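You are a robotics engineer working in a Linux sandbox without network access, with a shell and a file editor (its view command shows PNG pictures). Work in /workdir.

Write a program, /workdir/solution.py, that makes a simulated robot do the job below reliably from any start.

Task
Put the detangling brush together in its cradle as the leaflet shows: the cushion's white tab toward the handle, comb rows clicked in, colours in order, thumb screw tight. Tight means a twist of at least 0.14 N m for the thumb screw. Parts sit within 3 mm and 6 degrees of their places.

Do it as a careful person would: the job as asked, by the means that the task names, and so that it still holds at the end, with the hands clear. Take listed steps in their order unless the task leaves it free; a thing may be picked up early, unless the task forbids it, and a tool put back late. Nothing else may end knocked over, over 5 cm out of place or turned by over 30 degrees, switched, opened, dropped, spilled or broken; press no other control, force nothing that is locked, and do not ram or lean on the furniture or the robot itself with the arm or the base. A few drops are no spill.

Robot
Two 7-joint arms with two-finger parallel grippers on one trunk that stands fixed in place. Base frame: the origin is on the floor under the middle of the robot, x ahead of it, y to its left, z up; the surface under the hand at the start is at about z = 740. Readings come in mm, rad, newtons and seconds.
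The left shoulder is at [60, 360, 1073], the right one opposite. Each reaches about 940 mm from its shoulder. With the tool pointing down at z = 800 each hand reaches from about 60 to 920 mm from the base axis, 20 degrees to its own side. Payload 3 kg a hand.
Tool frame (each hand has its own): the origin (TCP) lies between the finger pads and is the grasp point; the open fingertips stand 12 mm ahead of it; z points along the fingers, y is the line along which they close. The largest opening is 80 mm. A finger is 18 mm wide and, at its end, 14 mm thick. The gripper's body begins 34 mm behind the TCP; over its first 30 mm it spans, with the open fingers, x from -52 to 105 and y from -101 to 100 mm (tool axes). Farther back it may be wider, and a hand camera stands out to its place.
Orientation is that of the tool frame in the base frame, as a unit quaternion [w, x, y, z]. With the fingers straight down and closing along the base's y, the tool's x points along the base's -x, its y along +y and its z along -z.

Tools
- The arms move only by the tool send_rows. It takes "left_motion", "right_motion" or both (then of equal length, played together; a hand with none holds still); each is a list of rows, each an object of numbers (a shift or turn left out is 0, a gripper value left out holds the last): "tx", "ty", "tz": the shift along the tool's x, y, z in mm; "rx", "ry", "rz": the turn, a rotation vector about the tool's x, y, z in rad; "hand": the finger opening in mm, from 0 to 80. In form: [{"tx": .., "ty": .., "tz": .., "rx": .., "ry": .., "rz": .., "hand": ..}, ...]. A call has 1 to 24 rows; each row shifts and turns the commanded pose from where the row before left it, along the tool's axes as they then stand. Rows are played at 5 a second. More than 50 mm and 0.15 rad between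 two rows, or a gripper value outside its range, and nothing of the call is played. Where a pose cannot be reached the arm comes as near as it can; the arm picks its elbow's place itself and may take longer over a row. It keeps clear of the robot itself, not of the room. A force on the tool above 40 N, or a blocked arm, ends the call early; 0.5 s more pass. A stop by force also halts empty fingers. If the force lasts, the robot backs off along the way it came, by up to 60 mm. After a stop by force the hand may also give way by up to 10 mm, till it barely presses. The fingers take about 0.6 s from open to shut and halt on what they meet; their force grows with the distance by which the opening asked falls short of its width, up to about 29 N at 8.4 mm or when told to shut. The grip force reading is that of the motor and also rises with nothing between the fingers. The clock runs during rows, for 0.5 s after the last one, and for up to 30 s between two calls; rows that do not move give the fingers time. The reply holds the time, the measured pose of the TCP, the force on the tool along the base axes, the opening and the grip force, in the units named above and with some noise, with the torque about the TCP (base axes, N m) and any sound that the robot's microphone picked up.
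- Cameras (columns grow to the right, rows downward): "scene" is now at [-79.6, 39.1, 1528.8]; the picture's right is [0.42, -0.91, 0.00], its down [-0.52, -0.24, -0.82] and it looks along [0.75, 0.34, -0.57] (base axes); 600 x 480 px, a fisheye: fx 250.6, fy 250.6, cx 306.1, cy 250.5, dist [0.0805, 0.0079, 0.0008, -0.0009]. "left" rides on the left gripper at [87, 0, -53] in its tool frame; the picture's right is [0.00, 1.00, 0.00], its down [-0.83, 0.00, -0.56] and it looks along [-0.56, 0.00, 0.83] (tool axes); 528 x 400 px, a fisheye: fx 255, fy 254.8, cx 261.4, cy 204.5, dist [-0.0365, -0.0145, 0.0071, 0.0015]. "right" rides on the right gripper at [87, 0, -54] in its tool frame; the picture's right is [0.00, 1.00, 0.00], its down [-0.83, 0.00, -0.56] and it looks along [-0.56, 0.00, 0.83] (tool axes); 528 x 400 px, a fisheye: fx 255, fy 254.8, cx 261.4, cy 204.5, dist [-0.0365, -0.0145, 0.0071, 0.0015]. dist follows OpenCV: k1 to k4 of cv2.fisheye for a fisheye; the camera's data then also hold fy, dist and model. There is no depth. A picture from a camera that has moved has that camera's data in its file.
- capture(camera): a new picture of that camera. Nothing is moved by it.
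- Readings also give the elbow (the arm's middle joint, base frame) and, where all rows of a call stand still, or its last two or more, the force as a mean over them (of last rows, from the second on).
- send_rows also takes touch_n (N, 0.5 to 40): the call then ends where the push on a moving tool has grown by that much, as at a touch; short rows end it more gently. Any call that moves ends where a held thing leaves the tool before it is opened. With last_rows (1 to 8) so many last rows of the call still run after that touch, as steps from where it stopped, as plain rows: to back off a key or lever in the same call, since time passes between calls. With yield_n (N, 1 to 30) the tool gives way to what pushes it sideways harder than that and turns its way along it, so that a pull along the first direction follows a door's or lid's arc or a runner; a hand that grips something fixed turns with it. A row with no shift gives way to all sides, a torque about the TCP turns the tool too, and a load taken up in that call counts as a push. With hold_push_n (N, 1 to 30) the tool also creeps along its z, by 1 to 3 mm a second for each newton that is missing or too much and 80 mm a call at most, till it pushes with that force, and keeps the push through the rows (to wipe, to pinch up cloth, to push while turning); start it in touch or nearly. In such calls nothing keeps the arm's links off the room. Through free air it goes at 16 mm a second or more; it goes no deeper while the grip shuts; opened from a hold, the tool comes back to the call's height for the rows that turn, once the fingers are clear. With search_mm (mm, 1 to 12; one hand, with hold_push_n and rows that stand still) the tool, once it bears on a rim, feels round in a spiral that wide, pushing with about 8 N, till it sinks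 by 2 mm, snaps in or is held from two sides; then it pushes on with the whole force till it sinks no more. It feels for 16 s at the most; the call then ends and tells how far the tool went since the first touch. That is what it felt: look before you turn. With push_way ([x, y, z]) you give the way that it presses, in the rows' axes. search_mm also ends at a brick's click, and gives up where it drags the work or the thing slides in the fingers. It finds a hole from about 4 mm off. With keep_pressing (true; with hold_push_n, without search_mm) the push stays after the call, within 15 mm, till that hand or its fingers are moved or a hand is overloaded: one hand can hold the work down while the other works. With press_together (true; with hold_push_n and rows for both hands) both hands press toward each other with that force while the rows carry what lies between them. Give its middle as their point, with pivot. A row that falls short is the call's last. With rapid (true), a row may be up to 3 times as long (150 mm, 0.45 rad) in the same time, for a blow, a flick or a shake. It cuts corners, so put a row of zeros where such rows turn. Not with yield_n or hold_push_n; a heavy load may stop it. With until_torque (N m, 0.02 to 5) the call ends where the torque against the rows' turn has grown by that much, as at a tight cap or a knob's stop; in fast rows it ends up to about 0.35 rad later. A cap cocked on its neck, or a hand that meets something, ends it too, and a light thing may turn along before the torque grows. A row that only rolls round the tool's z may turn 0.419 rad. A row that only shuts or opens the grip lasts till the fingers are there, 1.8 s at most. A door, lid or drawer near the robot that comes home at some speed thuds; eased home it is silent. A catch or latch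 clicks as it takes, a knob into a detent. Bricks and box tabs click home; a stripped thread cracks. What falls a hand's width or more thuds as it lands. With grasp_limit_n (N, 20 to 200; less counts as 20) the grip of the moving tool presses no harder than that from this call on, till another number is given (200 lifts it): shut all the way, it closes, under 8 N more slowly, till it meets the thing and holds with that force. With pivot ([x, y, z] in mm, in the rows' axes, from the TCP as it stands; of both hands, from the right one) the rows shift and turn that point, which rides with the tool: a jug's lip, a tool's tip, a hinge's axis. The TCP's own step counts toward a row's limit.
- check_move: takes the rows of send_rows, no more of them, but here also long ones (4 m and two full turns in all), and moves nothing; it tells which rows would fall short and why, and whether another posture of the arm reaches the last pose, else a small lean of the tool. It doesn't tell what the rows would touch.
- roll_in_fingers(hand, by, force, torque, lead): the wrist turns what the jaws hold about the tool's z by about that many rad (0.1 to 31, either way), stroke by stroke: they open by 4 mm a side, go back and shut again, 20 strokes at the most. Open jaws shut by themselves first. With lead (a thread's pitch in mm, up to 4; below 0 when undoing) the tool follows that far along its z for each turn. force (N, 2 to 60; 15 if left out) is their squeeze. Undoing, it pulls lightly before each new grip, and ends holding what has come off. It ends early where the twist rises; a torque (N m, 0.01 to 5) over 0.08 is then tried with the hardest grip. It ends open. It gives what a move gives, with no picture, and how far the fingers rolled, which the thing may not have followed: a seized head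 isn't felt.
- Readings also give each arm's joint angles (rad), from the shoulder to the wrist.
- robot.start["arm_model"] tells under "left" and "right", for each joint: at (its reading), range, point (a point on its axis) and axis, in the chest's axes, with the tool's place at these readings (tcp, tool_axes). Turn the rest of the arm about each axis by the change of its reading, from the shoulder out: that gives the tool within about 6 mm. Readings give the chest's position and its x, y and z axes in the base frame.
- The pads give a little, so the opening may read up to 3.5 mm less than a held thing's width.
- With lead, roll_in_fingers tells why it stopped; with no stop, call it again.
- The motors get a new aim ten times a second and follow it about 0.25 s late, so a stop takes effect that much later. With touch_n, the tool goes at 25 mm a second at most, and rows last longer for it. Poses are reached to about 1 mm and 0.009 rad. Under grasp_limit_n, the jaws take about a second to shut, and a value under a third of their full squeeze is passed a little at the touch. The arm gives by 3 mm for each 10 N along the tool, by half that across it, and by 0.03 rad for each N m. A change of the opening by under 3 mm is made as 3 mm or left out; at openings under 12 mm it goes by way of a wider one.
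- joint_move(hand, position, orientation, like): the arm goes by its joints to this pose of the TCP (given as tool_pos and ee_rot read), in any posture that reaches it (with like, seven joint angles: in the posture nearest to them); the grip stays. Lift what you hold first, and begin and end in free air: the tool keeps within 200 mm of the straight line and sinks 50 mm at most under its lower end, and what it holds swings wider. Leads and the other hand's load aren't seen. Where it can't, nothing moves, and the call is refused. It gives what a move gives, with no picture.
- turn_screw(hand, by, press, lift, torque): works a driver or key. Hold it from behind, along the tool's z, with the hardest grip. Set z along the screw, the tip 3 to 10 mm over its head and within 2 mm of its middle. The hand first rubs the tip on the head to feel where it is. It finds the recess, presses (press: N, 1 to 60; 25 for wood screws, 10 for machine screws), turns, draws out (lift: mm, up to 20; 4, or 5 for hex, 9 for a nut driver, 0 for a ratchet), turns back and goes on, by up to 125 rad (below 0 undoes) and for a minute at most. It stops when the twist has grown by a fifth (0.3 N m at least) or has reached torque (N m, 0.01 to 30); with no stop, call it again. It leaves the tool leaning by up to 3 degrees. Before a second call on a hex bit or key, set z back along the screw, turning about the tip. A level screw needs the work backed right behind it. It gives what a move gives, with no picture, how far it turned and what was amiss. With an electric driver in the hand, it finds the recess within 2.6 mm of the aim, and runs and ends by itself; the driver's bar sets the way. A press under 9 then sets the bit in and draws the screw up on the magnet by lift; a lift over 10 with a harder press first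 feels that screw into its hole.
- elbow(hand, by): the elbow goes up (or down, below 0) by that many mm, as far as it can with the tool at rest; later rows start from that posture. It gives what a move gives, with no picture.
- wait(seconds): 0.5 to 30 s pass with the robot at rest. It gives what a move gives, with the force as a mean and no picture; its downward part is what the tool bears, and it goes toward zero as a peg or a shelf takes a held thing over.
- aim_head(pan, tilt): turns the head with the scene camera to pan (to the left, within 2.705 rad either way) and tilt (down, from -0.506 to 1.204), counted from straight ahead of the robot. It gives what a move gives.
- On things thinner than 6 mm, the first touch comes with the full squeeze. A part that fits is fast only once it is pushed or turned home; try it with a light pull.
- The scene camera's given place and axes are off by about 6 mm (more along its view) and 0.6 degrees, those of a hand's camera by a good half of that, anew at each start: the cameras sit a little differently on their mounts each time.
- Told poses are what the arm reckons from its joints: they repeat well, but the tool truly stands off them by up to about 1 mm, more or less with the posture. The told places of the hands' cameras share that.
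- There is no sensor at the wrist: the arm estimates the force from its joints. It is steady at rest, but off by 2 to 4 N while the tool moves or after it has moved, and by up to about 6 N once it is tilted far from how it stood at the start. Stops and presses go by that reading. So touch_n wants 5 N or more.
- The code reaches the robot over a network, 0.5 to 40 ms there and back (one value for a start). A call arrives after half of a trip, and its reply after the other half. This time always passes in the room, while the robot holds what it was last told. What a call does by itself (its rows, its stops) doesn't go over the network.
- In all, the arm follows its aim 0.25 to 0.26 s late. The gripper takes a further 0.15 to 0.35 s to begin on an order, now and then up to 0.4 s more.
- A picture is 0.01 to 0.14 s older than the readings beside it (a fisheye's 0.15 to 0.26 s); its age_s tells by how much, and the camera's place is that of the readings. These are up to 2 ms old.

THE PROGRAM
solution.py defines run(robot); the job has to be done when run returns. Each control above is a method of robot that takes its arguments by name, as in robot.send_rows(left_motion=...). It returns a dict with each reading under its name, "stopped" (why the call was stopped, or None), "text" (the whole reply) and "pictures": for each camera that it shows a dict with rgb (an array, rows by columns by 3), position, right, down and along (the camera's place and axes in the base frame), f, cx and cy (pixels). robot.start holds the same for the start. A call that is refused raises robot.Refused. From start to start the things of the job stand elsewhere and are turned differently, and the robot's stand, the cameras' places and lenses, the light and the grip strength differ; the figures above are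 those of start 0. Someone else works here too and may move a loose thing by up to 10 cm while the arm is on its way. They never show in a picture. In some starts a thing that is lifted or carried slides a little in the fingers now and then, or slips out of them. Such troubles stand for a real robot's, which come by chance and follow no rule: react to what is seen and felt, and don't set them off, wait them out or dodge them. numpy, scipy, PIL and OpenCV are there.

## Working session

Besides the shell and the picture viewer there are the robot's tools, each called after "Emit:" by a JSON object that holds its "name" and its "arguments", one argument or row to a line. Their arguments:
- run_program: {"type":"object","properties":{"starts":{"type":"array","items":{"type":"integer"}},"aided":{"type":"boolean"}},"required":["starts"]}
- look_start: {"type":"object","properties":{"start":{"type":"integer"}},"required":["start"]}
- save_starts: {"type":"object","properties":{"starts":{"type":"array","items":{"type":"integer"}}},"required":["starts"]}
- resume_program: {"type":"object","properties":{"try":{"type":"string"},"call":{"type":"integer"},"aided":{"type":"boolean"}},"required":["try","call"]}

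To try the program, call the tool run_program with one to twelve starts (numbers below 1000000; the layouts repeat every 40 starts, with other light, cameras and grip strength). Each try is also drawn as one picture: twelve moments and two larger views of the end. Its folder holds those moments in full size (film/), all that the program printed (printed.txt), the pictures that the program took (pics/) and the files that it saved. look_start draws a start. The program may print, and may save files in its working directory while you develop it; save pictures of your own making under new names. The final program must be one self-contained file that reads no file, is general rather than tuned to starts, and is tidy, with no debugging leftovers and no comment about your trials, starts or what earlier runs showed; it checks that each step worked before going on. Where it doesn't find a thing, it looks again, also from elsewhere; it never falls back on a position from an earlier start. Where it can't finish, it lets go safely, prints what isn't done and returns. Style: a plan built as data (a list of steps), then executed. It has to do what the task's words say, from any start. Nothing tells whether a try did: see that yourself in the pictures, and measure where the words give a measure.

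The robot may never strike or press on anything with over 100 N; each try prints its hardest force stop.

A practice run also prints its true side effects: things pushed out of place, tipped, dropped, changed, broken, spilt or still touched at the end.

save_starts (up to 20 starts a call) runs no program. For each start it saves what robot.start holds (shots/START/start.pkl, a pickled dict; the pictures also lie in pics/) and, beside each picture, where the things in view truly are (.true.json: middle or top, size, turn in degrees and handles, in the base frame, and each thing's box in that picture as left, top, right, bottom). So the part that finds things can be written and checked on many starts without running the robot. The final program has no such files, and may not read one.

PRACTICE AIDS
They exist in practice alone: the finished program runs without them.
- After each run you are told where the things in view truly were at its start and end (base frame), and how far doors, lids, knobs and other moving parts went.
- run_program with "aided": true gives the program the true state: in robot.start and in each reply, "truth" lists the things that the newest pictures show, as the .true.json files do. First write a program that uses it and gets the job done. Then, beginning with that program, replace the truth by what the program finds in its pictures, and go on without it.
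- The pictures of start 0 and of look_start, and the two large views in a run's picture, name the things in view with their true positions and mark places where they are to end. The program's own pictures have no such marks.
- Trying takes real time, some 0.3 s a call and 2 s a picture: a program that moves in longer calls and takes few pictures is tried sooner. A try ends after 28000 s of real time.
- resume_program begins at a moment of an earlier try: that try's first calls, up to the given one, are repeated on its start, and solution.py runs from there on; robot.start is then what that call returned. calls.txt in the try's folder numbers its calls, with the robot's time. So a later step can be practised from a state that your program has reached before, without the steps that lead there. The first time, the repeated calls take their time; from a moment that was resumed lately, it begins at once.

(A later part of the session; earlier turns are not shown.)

```bash
cd /workdir; cat dev/src/c_parts* dev/src/f_bench*
```

```text
# ---------------------------------------------------------------- the kit
# The brush's frame has its origin on the table under the middle of the pocket, and x toward the handle.

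TABLE_HEIGHT = 740.0        # roughly; it is measured at the start
ROW_COLOURS = ['red', 'orange', 'yellow', 'green', 'blue']      # from the tip toward the handle
RIM_HEIGHT, POCKET_FLOOR, CUSHION_HEIGHT, FRAME_HEIGHT = 22.0, 17.0, 12.0, 8.0
SLOT_PITCH, SCREW_HOLE, HOLDER_HEIGHT = 16.0, 64.0, 17.5
THREAD_LENGTH, THREAD_PITCH = 6.0, 1.0

BACK = Shape([
    Block((0, 0), (103.4, 55.4), (9, RIM_HEIGHT), 10, 'purple'),
    Block((68, 0), (36, 23.6), (9, RIM_HEIGHT), 0, 'purple'),
    Block((117.3, 0), (94.6, 23.2), (9, RIM_HEIGHT), 10, 'purple'),
    Block((0, 0), (88, 46), (POCKET_FLOOR, RIM_HEIGHT), 0, 'purple', cut=True),
    Block((44, 0), (10, 17.2), (POCKET_FLOOR + 2, RIM_HEIGHT), 0, 'purple', cut=True),
    Block((SCREW_HOLE, 0), (5.1, 5.1), (10, RIM_HEIGHT), 2.55, 'purple', cut=True),
], 2.5)
CRADLE = Shape([Block((27, 0), (196, 87.6), (0, 7.8), 0, 'brown'), Block((-56, 0), (7, 31), (1, 17), 0, 'brown')]
               + [Block((x, side * y), size, (1, top), 0, 'brown') for side in (-1, 1)
                  for x, y, size, top in ((-28, 33, (17, 8), 17), (28, 33, (17, 8), 17), (56, 22, (7, 11), 17),
                                          (105, 17, (19, 8), 17), (80, 34, (7, 7), 10))], 3.0)
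RACK = Shape([Block((0, 0), (183.6, 51.8), (0, 3.8), 0, 'brown')]
             + [Block((36 * slot + side * 6.2, 0), (4, 29.6), (1, 11), 0, 'brown')
                for slot in range(-2, 3) for side in (-1, 1)], 3.0)
HOLDER = Shape([Block((0, 0), (26, 26), (0, HOLDER_HEIGHT), 13, 'brown'),
                Block((0, 0), (6, 6), (1, HOLDER_HEIGHT), 3, 'brown', cut=True)], 1.5)
CUSHION, CUSHION_GRIPPED = (         # the fingers squash its rubber a little
    Shape([Block((0, 0), (87, 45 * squash), (0, 4.9), 0, 'black'),
           Block((0, 0), (82.2, 41 * squash), (1, CUSHION_HEIGHT), 0, 'black'),
           Block((45.4, 0), (6, 14.4), (2.4, 5.2), 0, 'white'),
           Block((39.4, 0), (4.4, 14.6), (10, CUSHION_HEIGHT + 0.3), 0, 'white')]
          + [Block((SLOT_PITCH * slot, 0), (7.5, 33 * squash), (3, CUSHION_HEIGHT), 0, 'black', cut=True)
             for slot in range(-2, 3)]) for squash in (1.0, 0.96))
FRAME = Shape([Block((0, 0), (104, 56), (0, FRAME_HEIGHT), 10.5, 'white'),
               Block((62, 0), (30, 22), (0, FRAME_HEIGHT), 0, 'white'),
               Block((0, 0), (83.4, 42), (0, FRAME_HEIGHT), 0, 'white', cut=True),
               Block((SCREW_HOLE, 0), (6.4, 6.4), (0, FRAME_HEIGHT), 3.2, 'white', cut=True)])
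# A comb row stands on its foot at z = 0; the screw's origin is under its knob, the shank points down.
ROWS = {colour: Shape([Block((0, 0), (6.4, 31.6), (0, 10), 0, colour),
                       Block((0, 0), (8.2, 36.5), (9, 16.5), 0, colour)]
                      + [Block((0, 6.6 * (tooth - 2.5)), (3.9, 3.9), (15.5, 32.5), 1.95, colour, taper=0.65)
                         for tooth in range(6)], 1.6) for colour in ROW_COLOURS}
SCREW, SCREW_GRIPPED = (             # the hand's shadow changes its colours
    Shape([Block((0, 0), (21.2, 21.2), (0, 12), 10.6, knob), Block((0, 0), (4.6, 4.6), (-15.5, 1), 2.3, shank)], 1.3)
    for knob, shank in (('pink', 'steel'), ('shaded pink', 'shaded steel')))

# A hold: the point between the pads and the line along which they close (part's frame), the part's width there,
# how far the fingertips reach below the point, a cost for being a worse hold, and a shift toward the camera's side.
Hold = namedtuple('Hold', 'point axis width depth cost lead', defaults=(0.0,))
ROW_HOLDS = ([Hold((0, 0, 12.75 + aside), LEFT, 36.5, depth, 0.8 * abs(aside) + cost)
              for aside in (0, 4, -4, 7.5, -7.5) for depth, cost in ((2.8, 0), (0.9, 7), (-0.6, 14))]
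             + [Hold((0, aside, 16.25), UP, 32.5, 2.8, 8 + 0.5 * abs(aside)) for aside in (0, 6, -6, 11, -11)]
             + [Hold((0, aside, height), AHEAD, width, 2.8, 16 + 0.3 * abs(aside))
                for aside in (0, 12, -12) for height, width in ((12.75, 8.2), (3, 6.4), (26, 3.4))])
CUSHION_HOLDS = ([Hold((aside, 0, height), LEFT, width, depth, cost + 0.3 * abs(aside))
                  for height, width, depth, cost in ((8.5, 41, 1.5, 5), (2.45, 45, 6, 0))
                  for aside in (0, 15, -15, 28, -28)]
                 + [Hold((0, side * 15, 6), UP, CUSHION_HEIGHT, 2, 10) for side in (-1, 1)])
FRAME_HOLDS = ([Hold((aside, 0, 4), LEFT, 56, 2, 0.2 * abs(aside - 5)) for aside in (5, 28, -15, -30)]
               + [Hold((66, 0, 4), LEFT, 22, 2, 12)]
               + [Hold((-46.85, aside, 4), AHEAD, 10.3, 2, 16) for aside in (0, 10, -10)]
               + [Hold((along, side * aside, 4), UP, FRAME_HEIGHT, 2, 14)
                  for along, aside in ((67, 0), (47, 18), (-47, 18), (0, 23)) for side in (-1, 1)]
               + [Hold((aside, side * 24.5, 4), LEFT, 7, 2, 16) for aside in (0, 20, -20) for side in (-1, 1)])
SCREW_HOLDS = ([Hold((0, 0, 6 + aside), turn('z', yaw) @ LEFT, 21.2, depth, abs(aside) + cost)
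                for yaw in (0, 45, 90, 135) for aside in (0, 5, -5) for depth, cost in ((7, 0), (4, 3), (2.5, 9))]
               + [Hold((0, 0, 6), UP, 12, -4.2, 10), Hold((0, 0, -1.75), UP, 27.5, 5, 15)])

# A kind of part: its shape, the ways it can lie (the usual one first), the degrees about its z after which it
# looks the same, its holds, and its shape in the fingers if that differs. Then, how it is fitted: from which way
# of lying, by which hold and at which pitch of the fingers; the thing it goes into, its pose there, how deep it
# enters, the push, and whether it clicks.
Kind = namedtuple('Kind', 'shape rests symmetry holds gripped ready hold pitch seat home entry push clicks',
                  defaults=((LEVEL,), 360, (), None, 0, None, 0, None, None, 0.0, 0.0, False))
ON_SIDE = turn('y', 90)
KIT = {
    'brush back': Kind(BACK), 'rack': Kind(RACK), 'holder': Kind(HOLDER),
    'cushion': Kind(CUSHION, (LEVEL, turn('x', 180)), 360, CUSHION_HOLDS, CUSHION_GRIPPED, hold=CUSHION_HOLDS[0],
                    seat='brush back', home=pose([0, 0, POCKET_FLOOR]), entry=5.0, push=10.0),
    **{colour + ' row': Kind(ROWS[colour], (ON_SIDE, LEVEL, turn('x', 90)), 180, ROW_HOLDS,
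                             ready=1, hold=Hold((0, 0, 12.75), LEFT, 36.5, 1.5, 0, 2.5), seat='cushion',
                             home=pose([SLOT_PITCH * (slot - 2), 0, 3]), entry=9.0, push=24.0, clicks=True)
       for slot, colour in enumerate(ROW_COLOURS)},
    'frame': Kind(FRAME, holds=FRAME_HOLDS, hold=FRAME_HOLDS[0],
                  seat='cushion', home=pose([0, 0, RIM_HEIGHT - POCKET_FLOOR]), entry=7.0, push=10.0),
    'thumb screw': Kind(SCREW, (ON_SIDE, turn('y', 180)), 3, SCREW_HOLDS, SCREW_GRIPPED,
                        hold=Hold((0, 0, 7), LEFT, 21.2, 5.5, 0), pitch=55, seat='frame',
                        home=pose([SCREW_HOLE, 0, FRAME_HEIGHT + THREAD_LENGTH]), entry=9.5, push=6.0),
}


@lru_cache
def twins(symmetry):
    """The turns about its z that leave a part looking the same."""
    return np.array([turn('z', yaw) for yaw in range(0, 360, symmetry)])


def nearest_twin(kind, where, other):
    """Of the poses in which a part looks as it does at `where`, the one that is turned most like `other`."""
    turns = twins(kind.symmetry)
    return where @ pose(rotation=turns[(turns * (where[:3, :3].T @ other[:3, :3])).sum((1, 2)).argmax()])


Rest = namedtuple('Rest', 'number degrees pose')


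def nearest_rest(kind, where):
    """The way of lying that a pose is nearest to, how far it is off, and its twin that the rest describes."""
    turns = twins(kind.symmetry)
    agreement = np.array([rest[2] @ turns @ where[2, :3] for rest in kind.rests])
    number, twin = np.unravel_index(agreement.argmax(), agreement.shape)
    return Rest(int(number), np.degrees(np.arccos(min(agreement.max(), 1.0))), where @ pose(rotation=turns[twin].T))


def laid_flat(kind, where, surface):
    """The pose that a part would settle into on a level surface."""
    rest = nearest_rest(kind, where)
    lean = Rotation.align_vectors([UP], [rest.pose[:3, :3] @ kind.rests[rest.number][2]])[0].as_matrix()
    return resting(kind.shape, lean @ rest.pose[:3, :3], [*apply(where, kind.shape.box.mean(0))[:2], surface])

# ---------------------------------------------------------------- the bench

ON_TABLE = [4, 4, 0.01, 1e-4, 1e-4, 0.15]       # slack of a thing that lies flat
PROPPED = [4, 4, 4, 0.15, 0.15, 0.15]           # slack of a thing that may lean on another
IN_FINGERS = [2, 2, 2, 0.02, 0.1, 0.02]         # slack of a held thing, along the tool's axes
WORK_AREA = (330, 430)                          # half spans round the brush in which parts are sought
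CLOSE = 260.0                                   # nearness from which a view shows how a part lies
LEAST_OVERLAP, CONVINCING = 0.35, 2.1            # a sighting's least overlap, and the merit that ends the search
LEAST_PROOF = 0.88                              # overlap and edge support together that bear out a close sighting
LEAFLET_LEAN = 33.0                             # degrees from upright

Sighting = namedtuple('Sighting', 'merit overlap pose views')
NOT_SEEN = Sighting(0.0, 0.0, None, [])


class Part(Thing):
    """A thing of the kit. Its pose is None while it is in a hand or isn't found."""

    def __init__(self, name):
        self.name, self.kind = name, KIT[name]
        super().__init__(self.kind.shape, None)
        self.views = []         # the closest views of it since it last moved
        self.sure = False       # whether it has been seen from close by, or put down, since
        self.fitted = False
        self.failed = []        # grasps that didn't work, in its own frame
        self.place = None       # where it was last known to be
        self.missing = False    # whether a search for it was in vain
        self.doubts = []        # places where it seemed to be, but a close look didn't bear that out

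    def forget(self):
        if self.pose is not None:
            self.place = self.middle
        self.pose, self.views, self.sure = None, [], False

    def doubted(self, place):
        return any(np.hypot(*(place - other)[:2]) < 90 for other in self.doubts)

    @property
    def rest(self):
        return nearest_rest(self.kind, self.pose)


def nearness(view, point):
    """The distance from which a view shows a point, counting a slanting look as farther."""
    sight = view.camera()[:3, 3] - point
    return np.linalg.norm(sight) ** 1.5 / max(sight[2], 1.0) ** 0.5 if view.shows(view.project([point]))[0] else np.inf


def apart(view, other):
    return gap(view.told, other.told)[0] > 40


def closest(views, point):
    """The three views that show a point best, each from a place of its own, less any much worse than the first."""
    entries = distinct([(-nearness(view, point), view) for view in views], lambda a, b: apart(a[1], b[1]), 3)
    return [view for merit, view in entries if merit > 2.5 * entries[0][0]]


class Bench:
    """What the pictures have told of the table: the kit, the leaflet behind it and other things."""

    def __init__(self):
        self.table = TABLE_HEIGHT
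        self.parts = {name: Part(name) for name in KIT}
        self.back = self.parts['brush back']
        self.leaflet = None                                     # a point of its foot and the way behind it
        self.clutter, self.large = np.zeros((0, 2)), np.zeros(0, bool)
        self.wood = None                                        # outline of the wooden top

    def things(self, *without):
        """All that has a known place, but for those named."""
        known = [part for part in self.parts.values() if part.pose is not None and part not in without]
        return known + [Thing(CRADLE, self.back.pose)] * (self.back in known)

    def loose(self):
        return [part for part in self.parts.values() if part.kind.seat and not part.fitted]

    def surface(self, part):
        return self.table + (BACK.box[0, 2] if part is self.back else 0.0)

    def home(self, part):
        return self.parts[part.kind.seat].pose @ part.kind.home

    def caught(self, part):
        """Whether the screw stands in its hole, where it can't be lifted without the brush."""
        return part.shape is SCREW and near(nearest_twin(part.kind, part.pose, self.home(part)), self.home(part), 5, 12)

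    def on_brush(self, part):
        """Whether a loose part lies over the brush's head or the hole for the screw."""
        x, y, z = apply(inverse(self.back.pose), part.skin(5)).T
        over = (np.abs(x) < 53) & (np.abs(y) < 29) | (np.hypot(x - SCREW_HOLE, y) < 18)
        return bool((over & (z > POCKET_FLOOR - 2)).any())

    def before_leaflet(self, points):
        """How far points lie before the foot of the leaflet."""
        return np.inf if self.leaflet is None else (self.leaflet[0] - points[..., :2]) @ self.leaflet[1]

    def on_wood(self, point):
        """How far a point lies inside the wooden top."""
        return cv2.pointPolygonTest(self.wood, (float(point[0]), float(point[1])), True)

    def sunk(self, part, thing):
        """How deep a loose part would be in the table or in other things if it lay as this thing does."""
        points = thing.skin(5)
        return -min(other.distance(points).min() for other in self.things(part)), self.table - points[:, 2].min()

    def settled(self, part, guess, views, reaches):
        """A guess at a part's pose fitted to views: flat on the table and, unless it lies free there, leaning too."""
        others, level = self.things(part), laid_flat(part.kind, guess, self.surface(part))
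        fits = [fit(Thing(part.shape, level, ON_TABLE), views, others, reaches)]
        if part in self.loose() and (self.sunk(part, fits[0])[0] > -0.5
                                     or not near(level, nearest_rest(part.kind, guess).pose, 2, 4)):
            fits.append(fit(Thing(part.shape, guess, PROPPED), views, others, reaches))
        return fits

    def judged(self, part, thing, views):
        """How well a pose of a part is borne out by the first view, and by the others."""
        others, rest = self.things(part), nearest_rest(part.kind, thing.pose)
        overlaps = [thing.overlap(view) or 0.0 for view in views]
        proofs = [overlap + 0.5 * thing.marks(view)
                  + (thing.support(view, others) if nearness(view, thing.middle) < CLOSE else 0.6 * overlap)
                  for overlap, view in zip(overlaps, views)]
        merit = proofs[0] + 0.5 * np.mean(proofs[1:] or [0.5 * proofs[0]]) - 0.1 * (rest.number > 0)
        if part in self.loose():
            merit -= 0.08 * (thing.slack[2] > 1) + 0.1 * max(0.0, max(self.sunk(part, thing)) - 1.5)
        return Sighting(merit, overlaps[0], rest.pose, views)

    def identify(self, part, views, place, guesses=()):
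        """The likeliest pose of a part near a place, by the first view and any others that agree with it."""
        def unlike(a, b):
            return gap(nearest_twin(part.kind, a[1], b[1]), b[1])[1] > 30

        def tried(poses, used, reaches=(6, 4, 2.5, 1.5)):
            return ranked(self.judged(part, thing, used) for guess in poses
                          for thing in self.settled(part, guess, used, reaches))

        close = nearness(views[0], place) < CLOSE
        if (part in self.loose() and self.parts[part.kind.seat].fitted
                and np.hypot(*(self.home(part)[:3, 3] - place)[:2]) < 40):
            guesses = [*guesses, self.home(part)]
        span = np.ptp(part.shape.box, axis=0).max() / 2 + 30
        centre = np.array([*place[:2], self.surface(part)])
        found = ranked(entry for rest, count in zip(part.kind.rests, (10, 2, 2) if close else (2, 1))
                       for entry in distinct(sightings(views[0], part.shape, rest, centre, (span, span), span / 40, 6),
                                             unlike, count))
        likely = [guess for overlap, guess in found if overlap > max(0.2, 0.75 * found[0][0])]
        trials = tried([*guesses, *likely], views[:1])
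        if len(views) > 1:
            trials = ranked(trials + tried([*guesses, *(trial.pose for trial in trials[:4])], views))
            if close and part in self.loose() and not (trials and trials[0].merit > CONVINCING):
                found = [(overlap, guess) for overlap, guess in tumbled(views, part.shape, centre)
                         if nearest_rest(part.kind, guess).degrees < 100]
                trials += tried([guess for _, guess in distinct(found, unlike, 8)], views, (10, 6, 4, 2.5, 1.5))
        return ranked(trials + [NOT_SEEN])[0]

    def likelihood(self, part, place):
        """Less than 1 for a place where something else would explain a patch of the part's tone."""
        alike = [thing for thing in self.things(part) if thing.shape.tone == part.shape.tone]
        taken = (part.doubted(place) and not part.missing
                 or any(thing.distance(place[None])[0] < 10 for thing in alike)
                 or (np.linalg.norm(self.clutter[self.large] - place[:2], axis=1) < 8).any())
        return 0.0 if self.before_leaflet(place) < 0 else 0.55 if taken else 1.0

    def find(self, part, views, centre=None, spans=WORK_AREA):
        """Seek a part in these views, the newest last; its pose is None if they don't show it."""
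        centre = np.array([*(self.back.middle if centre is None else centre)[:2], self.surface(part)])
        found = [(overlap, np.append(apply(guess, part.shape.box.mean(0))[:2], centre[2])) for view in views
                 for overlap, guess in sightings(view, part.shape, part.kind.rests[0], centre, spans, 3.0, 15)]
        found = ranked((overlap * self.likelihood(part, place), place) for overlap, place in found)
        trials = [(LEAST_OVERLAP, NOT_SEEN)]
        for overlap, place in distinct(found, lambda a, b: np.linalg.norm(a[1] - b[1]) > 30, 3):
            gone = [index for index, view in enumerate(views) if self.shows_empty(view, part, place)]
            since = closest(views[max(gone, default=-1) + 1:], place)
            if since and overlap > 0.6 * found[0][0]:
                sighting = self.identify(part, since, place)
                trials.append((sighting.overlap * self.likelihood(part, place), sighting))
        part.forget()
        _, _, part.pose, part.views = ranked(trials)[0][1]
        if part.pose is not None:       # its patch may have been taken for clutter
            beside = part.distance(np.insert(self.clutter, 2, self.table + 4, axis=1)) > 6
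            self.clutter, self.large = self.clutter[beside], self.large[beside]
        return part.pose is not None

    def in_sight(self, view, points, *without):
        """Whether a view shows most of these points, with nothing in the way."""
        seen = view.shows(view.project(points))
        for thing in self.things(*without):
            seen[seen] = ~thing.hides(points[seen], view.camera()[:3, 3])
        return seen.mean() > 0.7

    def shows_empty(self, view, part, place):
        """Whether a view has a clear sight of a place and shows none of the part's tone there."""
        span = min(np.ptp(part.shape.box, axis=0)[1], 60) / 2 + 4
        points = place + lattice(*[np.linspace(-span, span, 12)] * 2, 6).reshape(-1, 3)
        return (nearness(view, place) < 700 and self.in_sight(view, points, part)
                and sample(view.likeness(part.shape.tone), view.project(points)).mean() < 0.03)

    def observe(self, view, target=None):
        """Bring the loose parts up to date with a new view; it was aimed at the target."""
        for part in self.loose():
            if part.pose is None or part is not target and not self.in_sight(view, part.skin(60), part):
                continue
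            distance, overlap = nearness(view, part.middle), part.overlap(view)
            if distance > 2 * CLOSE or overlap is None:
                continue
            best = min([nearness(other, part.middle) for other in part.views], default=0.0)
            if part is target or distance < min(CLOSE, 0.7 * best) or overlap < (0.3 if distance < CLOSE else 0.1):
                earlier = [other for other in closest([view] + part.views, part.middle) if apart(other, view)]
                sighting = self.identify(part, [view] + earlier[:2], part.middle, [part.pose])
                if sighting.overlap < LEAST_OVERLAP:
                    self.find(part, [view], part.middle, (140, 140))
                else:
                    part.sure &= near(sighting.pose, part.rest.pose, 5, 360) or part is target
                    part.pose, part.views = sighting.pose, sighting.views

    def confirm(self, part):
        """After close looks: be sure of a part's pose or, the first time that they fit it badly there, seek it anew."""
        proof = (part.overlap(part.views[0]) or 0.0) + part.support(part.views[0], self.things(part))
        if proof > LEAST_PROOF or part.doubted(part.middle):
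            part.sure = True
        else:
            part.doubts.append(part.middle)
            part.pose = part.place = None

    def refit_brush(self, view, *before):
        """Fit the brush and what lies in it to a close view; `before` are things that hide some of it."""
        for part in (self.back, self.parts['cushion'], self.parts['frame']):
            if part is self.back or part.fitted:
                play, reaches = (1.2, (2, 1.5)) if part.fitted else (3.0, (4, 2.5, 1.5))
                part.pose = self.home(part) if part.fitted else part.pose
                others = self.things(part) + list(before)
                seen = fit(Thing(part.shape, part.pose, ON_TABLE), [view], others, reaches)
                if seen.support(view, others) > 0.3 and near(seen.pose, part.pose, play, 1.5):
                    part.pose = seen.pose

    def sits(self, part, view):
        """Whether a view shows a part at the pose in its seat that it is believed to have."""
        self.refit_brush(view)
        part.pose, others = nearest_twin(part.kind, self.home(part), part.pose), self.things(part)
        seen = fit(Thing(part.shape, part.pose, [2, 2, 2, 0.05, 0.05, 0.05]), [view], others, (4, 2.5, 1.5))
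        return seen.support(view, others) > 0.3 and near(seen.pose, part.pose, 3, 5)

    def find_leaflet(self, views):
        """Find the line behind the brush at which the wood gives way to white paper."""
        best = 0.0
        for yaw in np.arange(-8.0, 8.1, 1.0):
            axes = turn('z', yaw) @ self.back.pose[:3, :3]
            points = self.back.pose[:3, 3] + lattice(np.arange(-130, 131, 10), np.arange(150, 360), 0) @ axes.T
            paper, count = 0.0, 1e-6
            for view in views:
                pixels = view.project(points)
                seen = view.shows(pixels)
                paper += (seen * sample(view.likeness('white') - view.likeness('wood'), pixels)).sum(0)
                count += seen.sum(0)
            rise = np.convolve(paper / count, np.r_[np.ones(6), -np.ones(6)], 'valid')
            if rise.max() > best:
                best, self.leaflet = rise.max(), (points[len(points) // 2, rise.argmax() + 5, :2], axes[:2, 1])

    def find_clutter(self, views):
        """Note the wooden top, the spots that coloured things outside the kit take up, and which are large."""
        points = lattice(np.arange(-280, 300, 4), np.arange(-560, 560, 4), 0) + [*self.back.middle[:2], self.table]
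        foreign, wood, count = 0.0, 0.0, 1e-6
        for view in views:
            known = view.paint(np.zeros_like(view.clear), [c for thing in self.things() for c in thing.corners()])
            _, saturation, value = cv2.split(view.hsv)
            vivid = ramp(saturation - 0.33, 0.1) * ramp(value - 0.12, 0.1) * (1 - view.likeness('wood'))
            pixels = view.project(points)
            seen = view.shows(pixels)
            foreign += seen * sample(vivid * (1 - cv2.dilate(known, np.ones((7, 7), np.uint8))), pixels)
            wood += seen * sample(view.likeness('wood') * (value > 0.45), pixels)
            count += seen
        top = ndimage.binary_opening(wood / count > 0.6, np.ones((9, 9)))
        self.wood = cv2.convexHull(points[top][:, :2].astype(np.float32))
        taken = ndimage.binary_opening((foreign / count > 0.55) & (self.before_leaflet(points) > 0), np.ones((3, 3)))
        labels, _ = ndimage.label(ndimage.binary_closing(taken, np.ones((3, 3))))
        self.clutter, self.large = points[labels > 0][:, :2], np.bincount(labels.ravel())[labels[labels > 0]] > 170

    def take_stock(self, views):
        """Find all that isn't yet known in views of the whole table."""
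        if self.leaflet is None:
            self.find_leaflet(views)
        for parts in ([self.parts['rack'], self.parts['holder']], self.loose()):
            for part in parts:
                if part.pose is None:
                    self.find(part, views)
            self.find_clutter(views)
```

```bash
cd /workdir; cat dev/trace.py dev/twist.py dev/troubles.sh dev/calls.py dev/screwstats.py; ls runs | tail -30; grep -l 'heard: pop' runs/*/trace.txt
```

```text
# ======== dev trace ========
import pickle, traceback, time as _time
_LOG = []
class _Recorder:
    def __init__(s, robot):
        s.robot, s.start, s.Refused, s.n, s.truth, s.t = robot, robot.start, robot.Refused, 0, {}, 0
        s.note(robot.start); _LOG.append(('start', {}, s.slim(robot.start)))
    def note(s, r):
        for o in r.get('truth') or []: s.truth[o['name']] = o
        s.t = r.get('time_s', s.t)
    def slim(s, r):
        r = dict(r); r['text'] = '\n'.join(l for l in r.get('text', '').split('\n') if not l.startswith('truth'))
        r['pictures'] = {k: {a: b for a, b in v.items() if a != 'rgb'} for k, v in (r.get('pictures') or {}).items()}
        return r
    def __getattr__(s, name):
        def call(**a):
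            s.n += 1
            r = getattr(s.robot, name)(**a); s.note(r); _LOG.append((name, a, s.slim(r)))
            extra = [l.replace('the force on the tool changed by as much as was asked','TOUCH').split('; the commanded pose')[0][:200] for l in r.get('text', '').split('\n') if l and not l.startswith(('left_', 'right_', 'time_s', 'chest', 'head pan', 'left joints', 'right joints', 'truth'))]
            if name != 'capture' and (r.get('stopped') or 'heard' in r['text'] or 'hold_push_n' in a or (name == 'roll_in_fingers' and 'rose' in r['text'])):
                h = a.get('hand') or ('left' if 'left_motion' in a else 'right')
                print(f'      #{s.n} {name}', {k: v for k, v in a.items() if 'motion' not in k and k != 'push_way'}, r[h + '_tool_pos'], 'F', r[h + '_contact_force'], 'op', r[h + '_opening'], extra)
            return r
        return call
_R = None
def _tname(n): return {'cushion': 'brush cushion', 'frame': 'brush frame'}.get(n, n.replace(' row', ' comb row'))
def _err(p):
    t = _R.truth.get(_tname(p.name))
    if p.pose is None: return f'{p.name} LOST' + (f" true {t['centre']}" if t else '')
    return f"{p.name} {p.middle.round(1)} r{p.rest.number}/{p.rest.degrees:.0f} " + (f"ov {p.overlap(p.views[0]) or 0:.2f} sup {p.support(p.views[0]):.2f} nv{len(p.views)}" if p.views else '') + (f" err {(p.middle - t['centre']).round(1)} ttilt {t['tilt']}" if t else '')
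def _wrap(cls, name, before=None, after=None):
    f = getattr(cls, name)
    def g(self, *a, **k):
        if before: print(f'#{_R.n} t{_R.t:.0f} {name}', before(self, *a, **k))
        r = f(self, *a, **k)
        if after and after(self, r, *a, **k) != 'ok': print(f'   #{_R.n} {name} ->', after(self, r, *a, **k))
        return r
    setattr(cls, name, g)
    for plan in (PLAN, RECOVERY):
        for i, st in enumerate(plan):
            if st[1] is f: plan[i] = (st[0], g, *st[2:])
_wrap(Job, 'survey', after=lambda j, r: f'table {j.bench.table:.2f} back {j.bench.back.pose[:3,3].round(1)} mounts {[a.mount[:3].round(1) for a in j.arms]}\n     ' + '\n     '.join(_err(p) for p in j.bench.loose()))
_wrap(Job, 'inspect', after=lambda j, r, p: _err(p))
_wrap(Job, 'seek', before=lambda j, p: p.name, after=lambda j, r, p: _err(p))
_wrap(Job, 'pick', after=lambda j, r, m, w: f'op {j.arm.opening}')
_wrap(Job, 'approach', before=lambda j, m: f"{m.purpose} {m.arm.name} w{m.width} m{m.margin} lean {np.degrees(np.linalg.norm(yaw_and_lean((m.part.pose@m.grasp)[:3,:3])[1])):.0f} {_err(m.part)}", after=lambda j, r, m: 'ok' if r is not None else 'REPLAN ' + _err(m.part))
_sight = Job.sight_seat
def _sight2(j):
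    g = j.held.grasp; b = j.bench.back.pose
    try: r = _sight(j)
    except Stopped: print('   sight: slid', pose_step(j.held.grasp @ inverse(g))[:3].round(1)); raise
    d = pose_step(j.held.grasp @ inverse(g))
    seat = j.bench.parts[j.held.part.kind.seat]
    print(f'   #{_R.n} sight: inhand {d[:3].round(2)} {np.degrees(d[3:]).round(1)} back {(j.bench.back.pose[:3,3]-b[:3,3])[:2].round(2)} seat {apply(inverse(j.bench.back.pose), seat.pose[:3,3])[:2].round(2)} home {(r@j.held.grasp)[:3,3].round(1)}')
    return r
Job.sight_seat = _sight2
_wrap(Bench, 'sits', after=lambda b, r, p, v: f'{r} ' + _err(p))
_wrap(Job, 'screw_gap', after=lambda j, r, p: f'{r:.1f} ' + _err(p))
_wrap(Job, 'calibrate', after=lambda j, r, v: f'{r:.2f}')
_wrap(Job, 'tighten', before=lambda j, n: '', after=lambda j, r, n: 'tight')
_wrap(Job, 'lay_back', before=lambda j: f'op {j.arm.opening} held {j.held is not None}')
_wrap(Job, 'check', after=lambda j, r: 'checked')
def _attempt(j, words, action, *a):
    try: action(j, *a)
    except Exception as e:
        print(f'{words}: {e}')
        if not isinstance(e, (Stopped, j.robot.Refused)): print('BUG', traceback.format_exc())
        return False
    return True
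Job.attempt = _attempt
_STATE = {}
_look = Arm.look
def _look2(a):
    v = _look(a); j = _JOB[0]; b = j.bench
    _STATE[_R.n] = dict(mount=a.mount.copy(), poses={k: p.pose for k, p in b.parts.items()}, fitted=[k for k, p in b.parts.items() if p.fitted],
        views={k: [getattr(w, 'n', 0) for w in p.views] for k, p in b.parts.items()}, held=j.held and (j.held.part.name, j.held.grasp, j.held.purpose), caller=traceback.extract_stack()[-3].name,
        table=b.table, leaflet=b.leaflet, clutter=b.clutter, large=b.large, wood=b.wood, truth=dict(_R.truth))
    v.n = _R.n
    return v
Arm.look = _look2
_JOB = [None]
_init = Job.__init__
def _init2(j, r): _init(j, r); _JOB[0] = j
Job.__init__ = _init2
_LINES = []
_print = print
def print(*a, **k): _LINES.append(' '.join(map(str, a)))
_run = run
def run(robot):
    global _R
    np.set_printoptions(suppress=True, linewidth=200)
    _R = _Recorder(robot); t0 = _time.process_time()
    try: _run(_R)
    except Exception: print('CRASH', traceback.format_exc())
    trouble = [l for l in _LINES if not l.startswith(('#', ' ', 'The brush is'))]
    print(f'END calls {_R.n} t {_R.t:.0f} cpu {_time.process_time()-t0:.0f}')
    _print('TIGHT' if any('-> tight' in l for l in _LINES) else 'FAILED', len(trouble), 'troubles')
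    if getattr(robot, 'replay', 0) != 1:
        pickle.dump(_LOG, open('log.pkl', 'wb')); pickle.dump(_STATE, open('state.pkl', 'wb')); open('trace.txt', 'w').write('\n'.join(_LINES) + '\n')

# ======== dev: measure the twist after tightening ========
_tighten = Job.tighten
def _tighten2(j, name):
    _tighten(j, name)
    screw, yaw = j.bench.parts[name], heading(j.bench.back.pose[:3, 0]) + 180 + STROKE / 2 - 10
    seated = upright(j.bench.home(screw)[:3, 3] + UP * (16 - THREAD_LENGTH), yaw)
    arm = j.arm
    def sweep(label):
        T, Y = [], []
        for k in range(24):
            arm.call('send_rows', **{arm.name + '_motion': [{'rz': float(np.radians(1.5))}] + REST})
            T.append(arm.readings[arm.name + '_ft_torque'][2]); Y.append(_R.truth.get('thumb screw', {}).get('yaw'))
        print('   TWIST', label, T, Y)
    for grip in (33, 0, 33):
        arm.go(seated, step=3, opening=33); arm.go(seated)
        arm.grip(grip); arm.send(REST * 3)
        sweep(grip)
        arm.grip(33)
    arm.go(shifted(seated, UP * 30))
for i, st in enumerate(PLAN):
    if st[1] is _tighten: PLAN[i] = (st[0], _tighten2, *st[2:])
#!/bin/bash
for d in /workdir/runs/$1_start*; do echo "${d##*start}: $(tail -1 $d/trace.txt) replans $(grep -c REPLAN $d/trace.txt)"; grep -v "^[# ]" $d/trace.txt | grep -v "^END" | sed 's/; the commanded pose.*//; s/stopped in row [0-9]* ([a-z]* hand): //; s/^Not done.*/Not done/' | uniq -c | cut -c4-150; done
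from replay import *
import sys
R=load(sys.argv[1]); L=R.log
for n in range(int(sys.argv[2]),int(sys.argv[3])+1):
    name,a,r=L[n]
    if name=='capture': print(n,'capture'); continue
    h=a.get('hand') or ('left' if 'left_motion' in a else 'right')
    rows=a.get(h+'_motion',[{}])
    y,l=yaw_and_lean(tool_of(r,h)[:3,:3])
    extra=[l[:170] for l in r['text'].split('\n') if l and not l.startswith(('left_','right_','time_s','chest','head pan','left joints','right joints','stops so'))]
    print(n,h[0],name[:4],len(rows),[round(v,1) for v in list(rows[0].values())[:3]],{k:v for k,v in a.items() if 'motion' not in k and k!='push_way'},r['time_s'],r[h+'_tool_pos'],f'y{y:.0f} l{np.degrees(np.linalg.norm(l)):.0f}',r[h+'_contact_force'],r[h+'_opening'],extra or '', r[h+'_joint angles'] if len(sys.argv)>4 else '')
import pickle,glob,sys,re
for d in sorted(glob.glob(sys.argv[1])):
    L=pickle.load(open(d+'/log.pkl','rb'))
    rolls=[(n,l) for n,l in enumerate(L) if l[0]=='roll_in_fingers']
    out=[];last=None
    for n,(name,a,r) in rolls:
        t=[o for o in r.get('truth') or [] if 'screw' in o['name']]
        y=t[0]['yaw'] if t else None
        d_=None if y is None or last is None else -((y-last+180)%360-180)
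        last=y
        rolled=re.search(r'fingers rolled: (\S+)',r['text']).group(1); st=re.search(r'strokes: (\S+)',r['text']).group(1)
        stop=r['text'].split('stopped:')[-1].strip()[:12] if 'stopped:' in r['text'] else '-'
        out.append(f"{a['torque']}:{d_}/{float(rolled)*57.3:.0f}/s{st}/{'ROSE' if 'wrist rose' in r['text'] else stop}")
    print(d.split('/')[-1],len(rolls),' '.join(out[-4:]))
025_start54
025_start55
025_start56
025_start57
025_start58
025_start59
026_start49
026_start60
026_start61
026_start62
026_start63
026_start64
026_start65
026_start66
026_start67
026_start68
026_start69
026_start70
027_start71
027_start72
027_start74
027_start80
027_start81
027_start82
027_start83
027_start84
027_start85
027_start86
027_start87
027_start89
runs/020_start23/trace.txt
runs/021_start25/trace.txt
runs/025_start59/trace.txt
runs/027_start71/trace.txt
```

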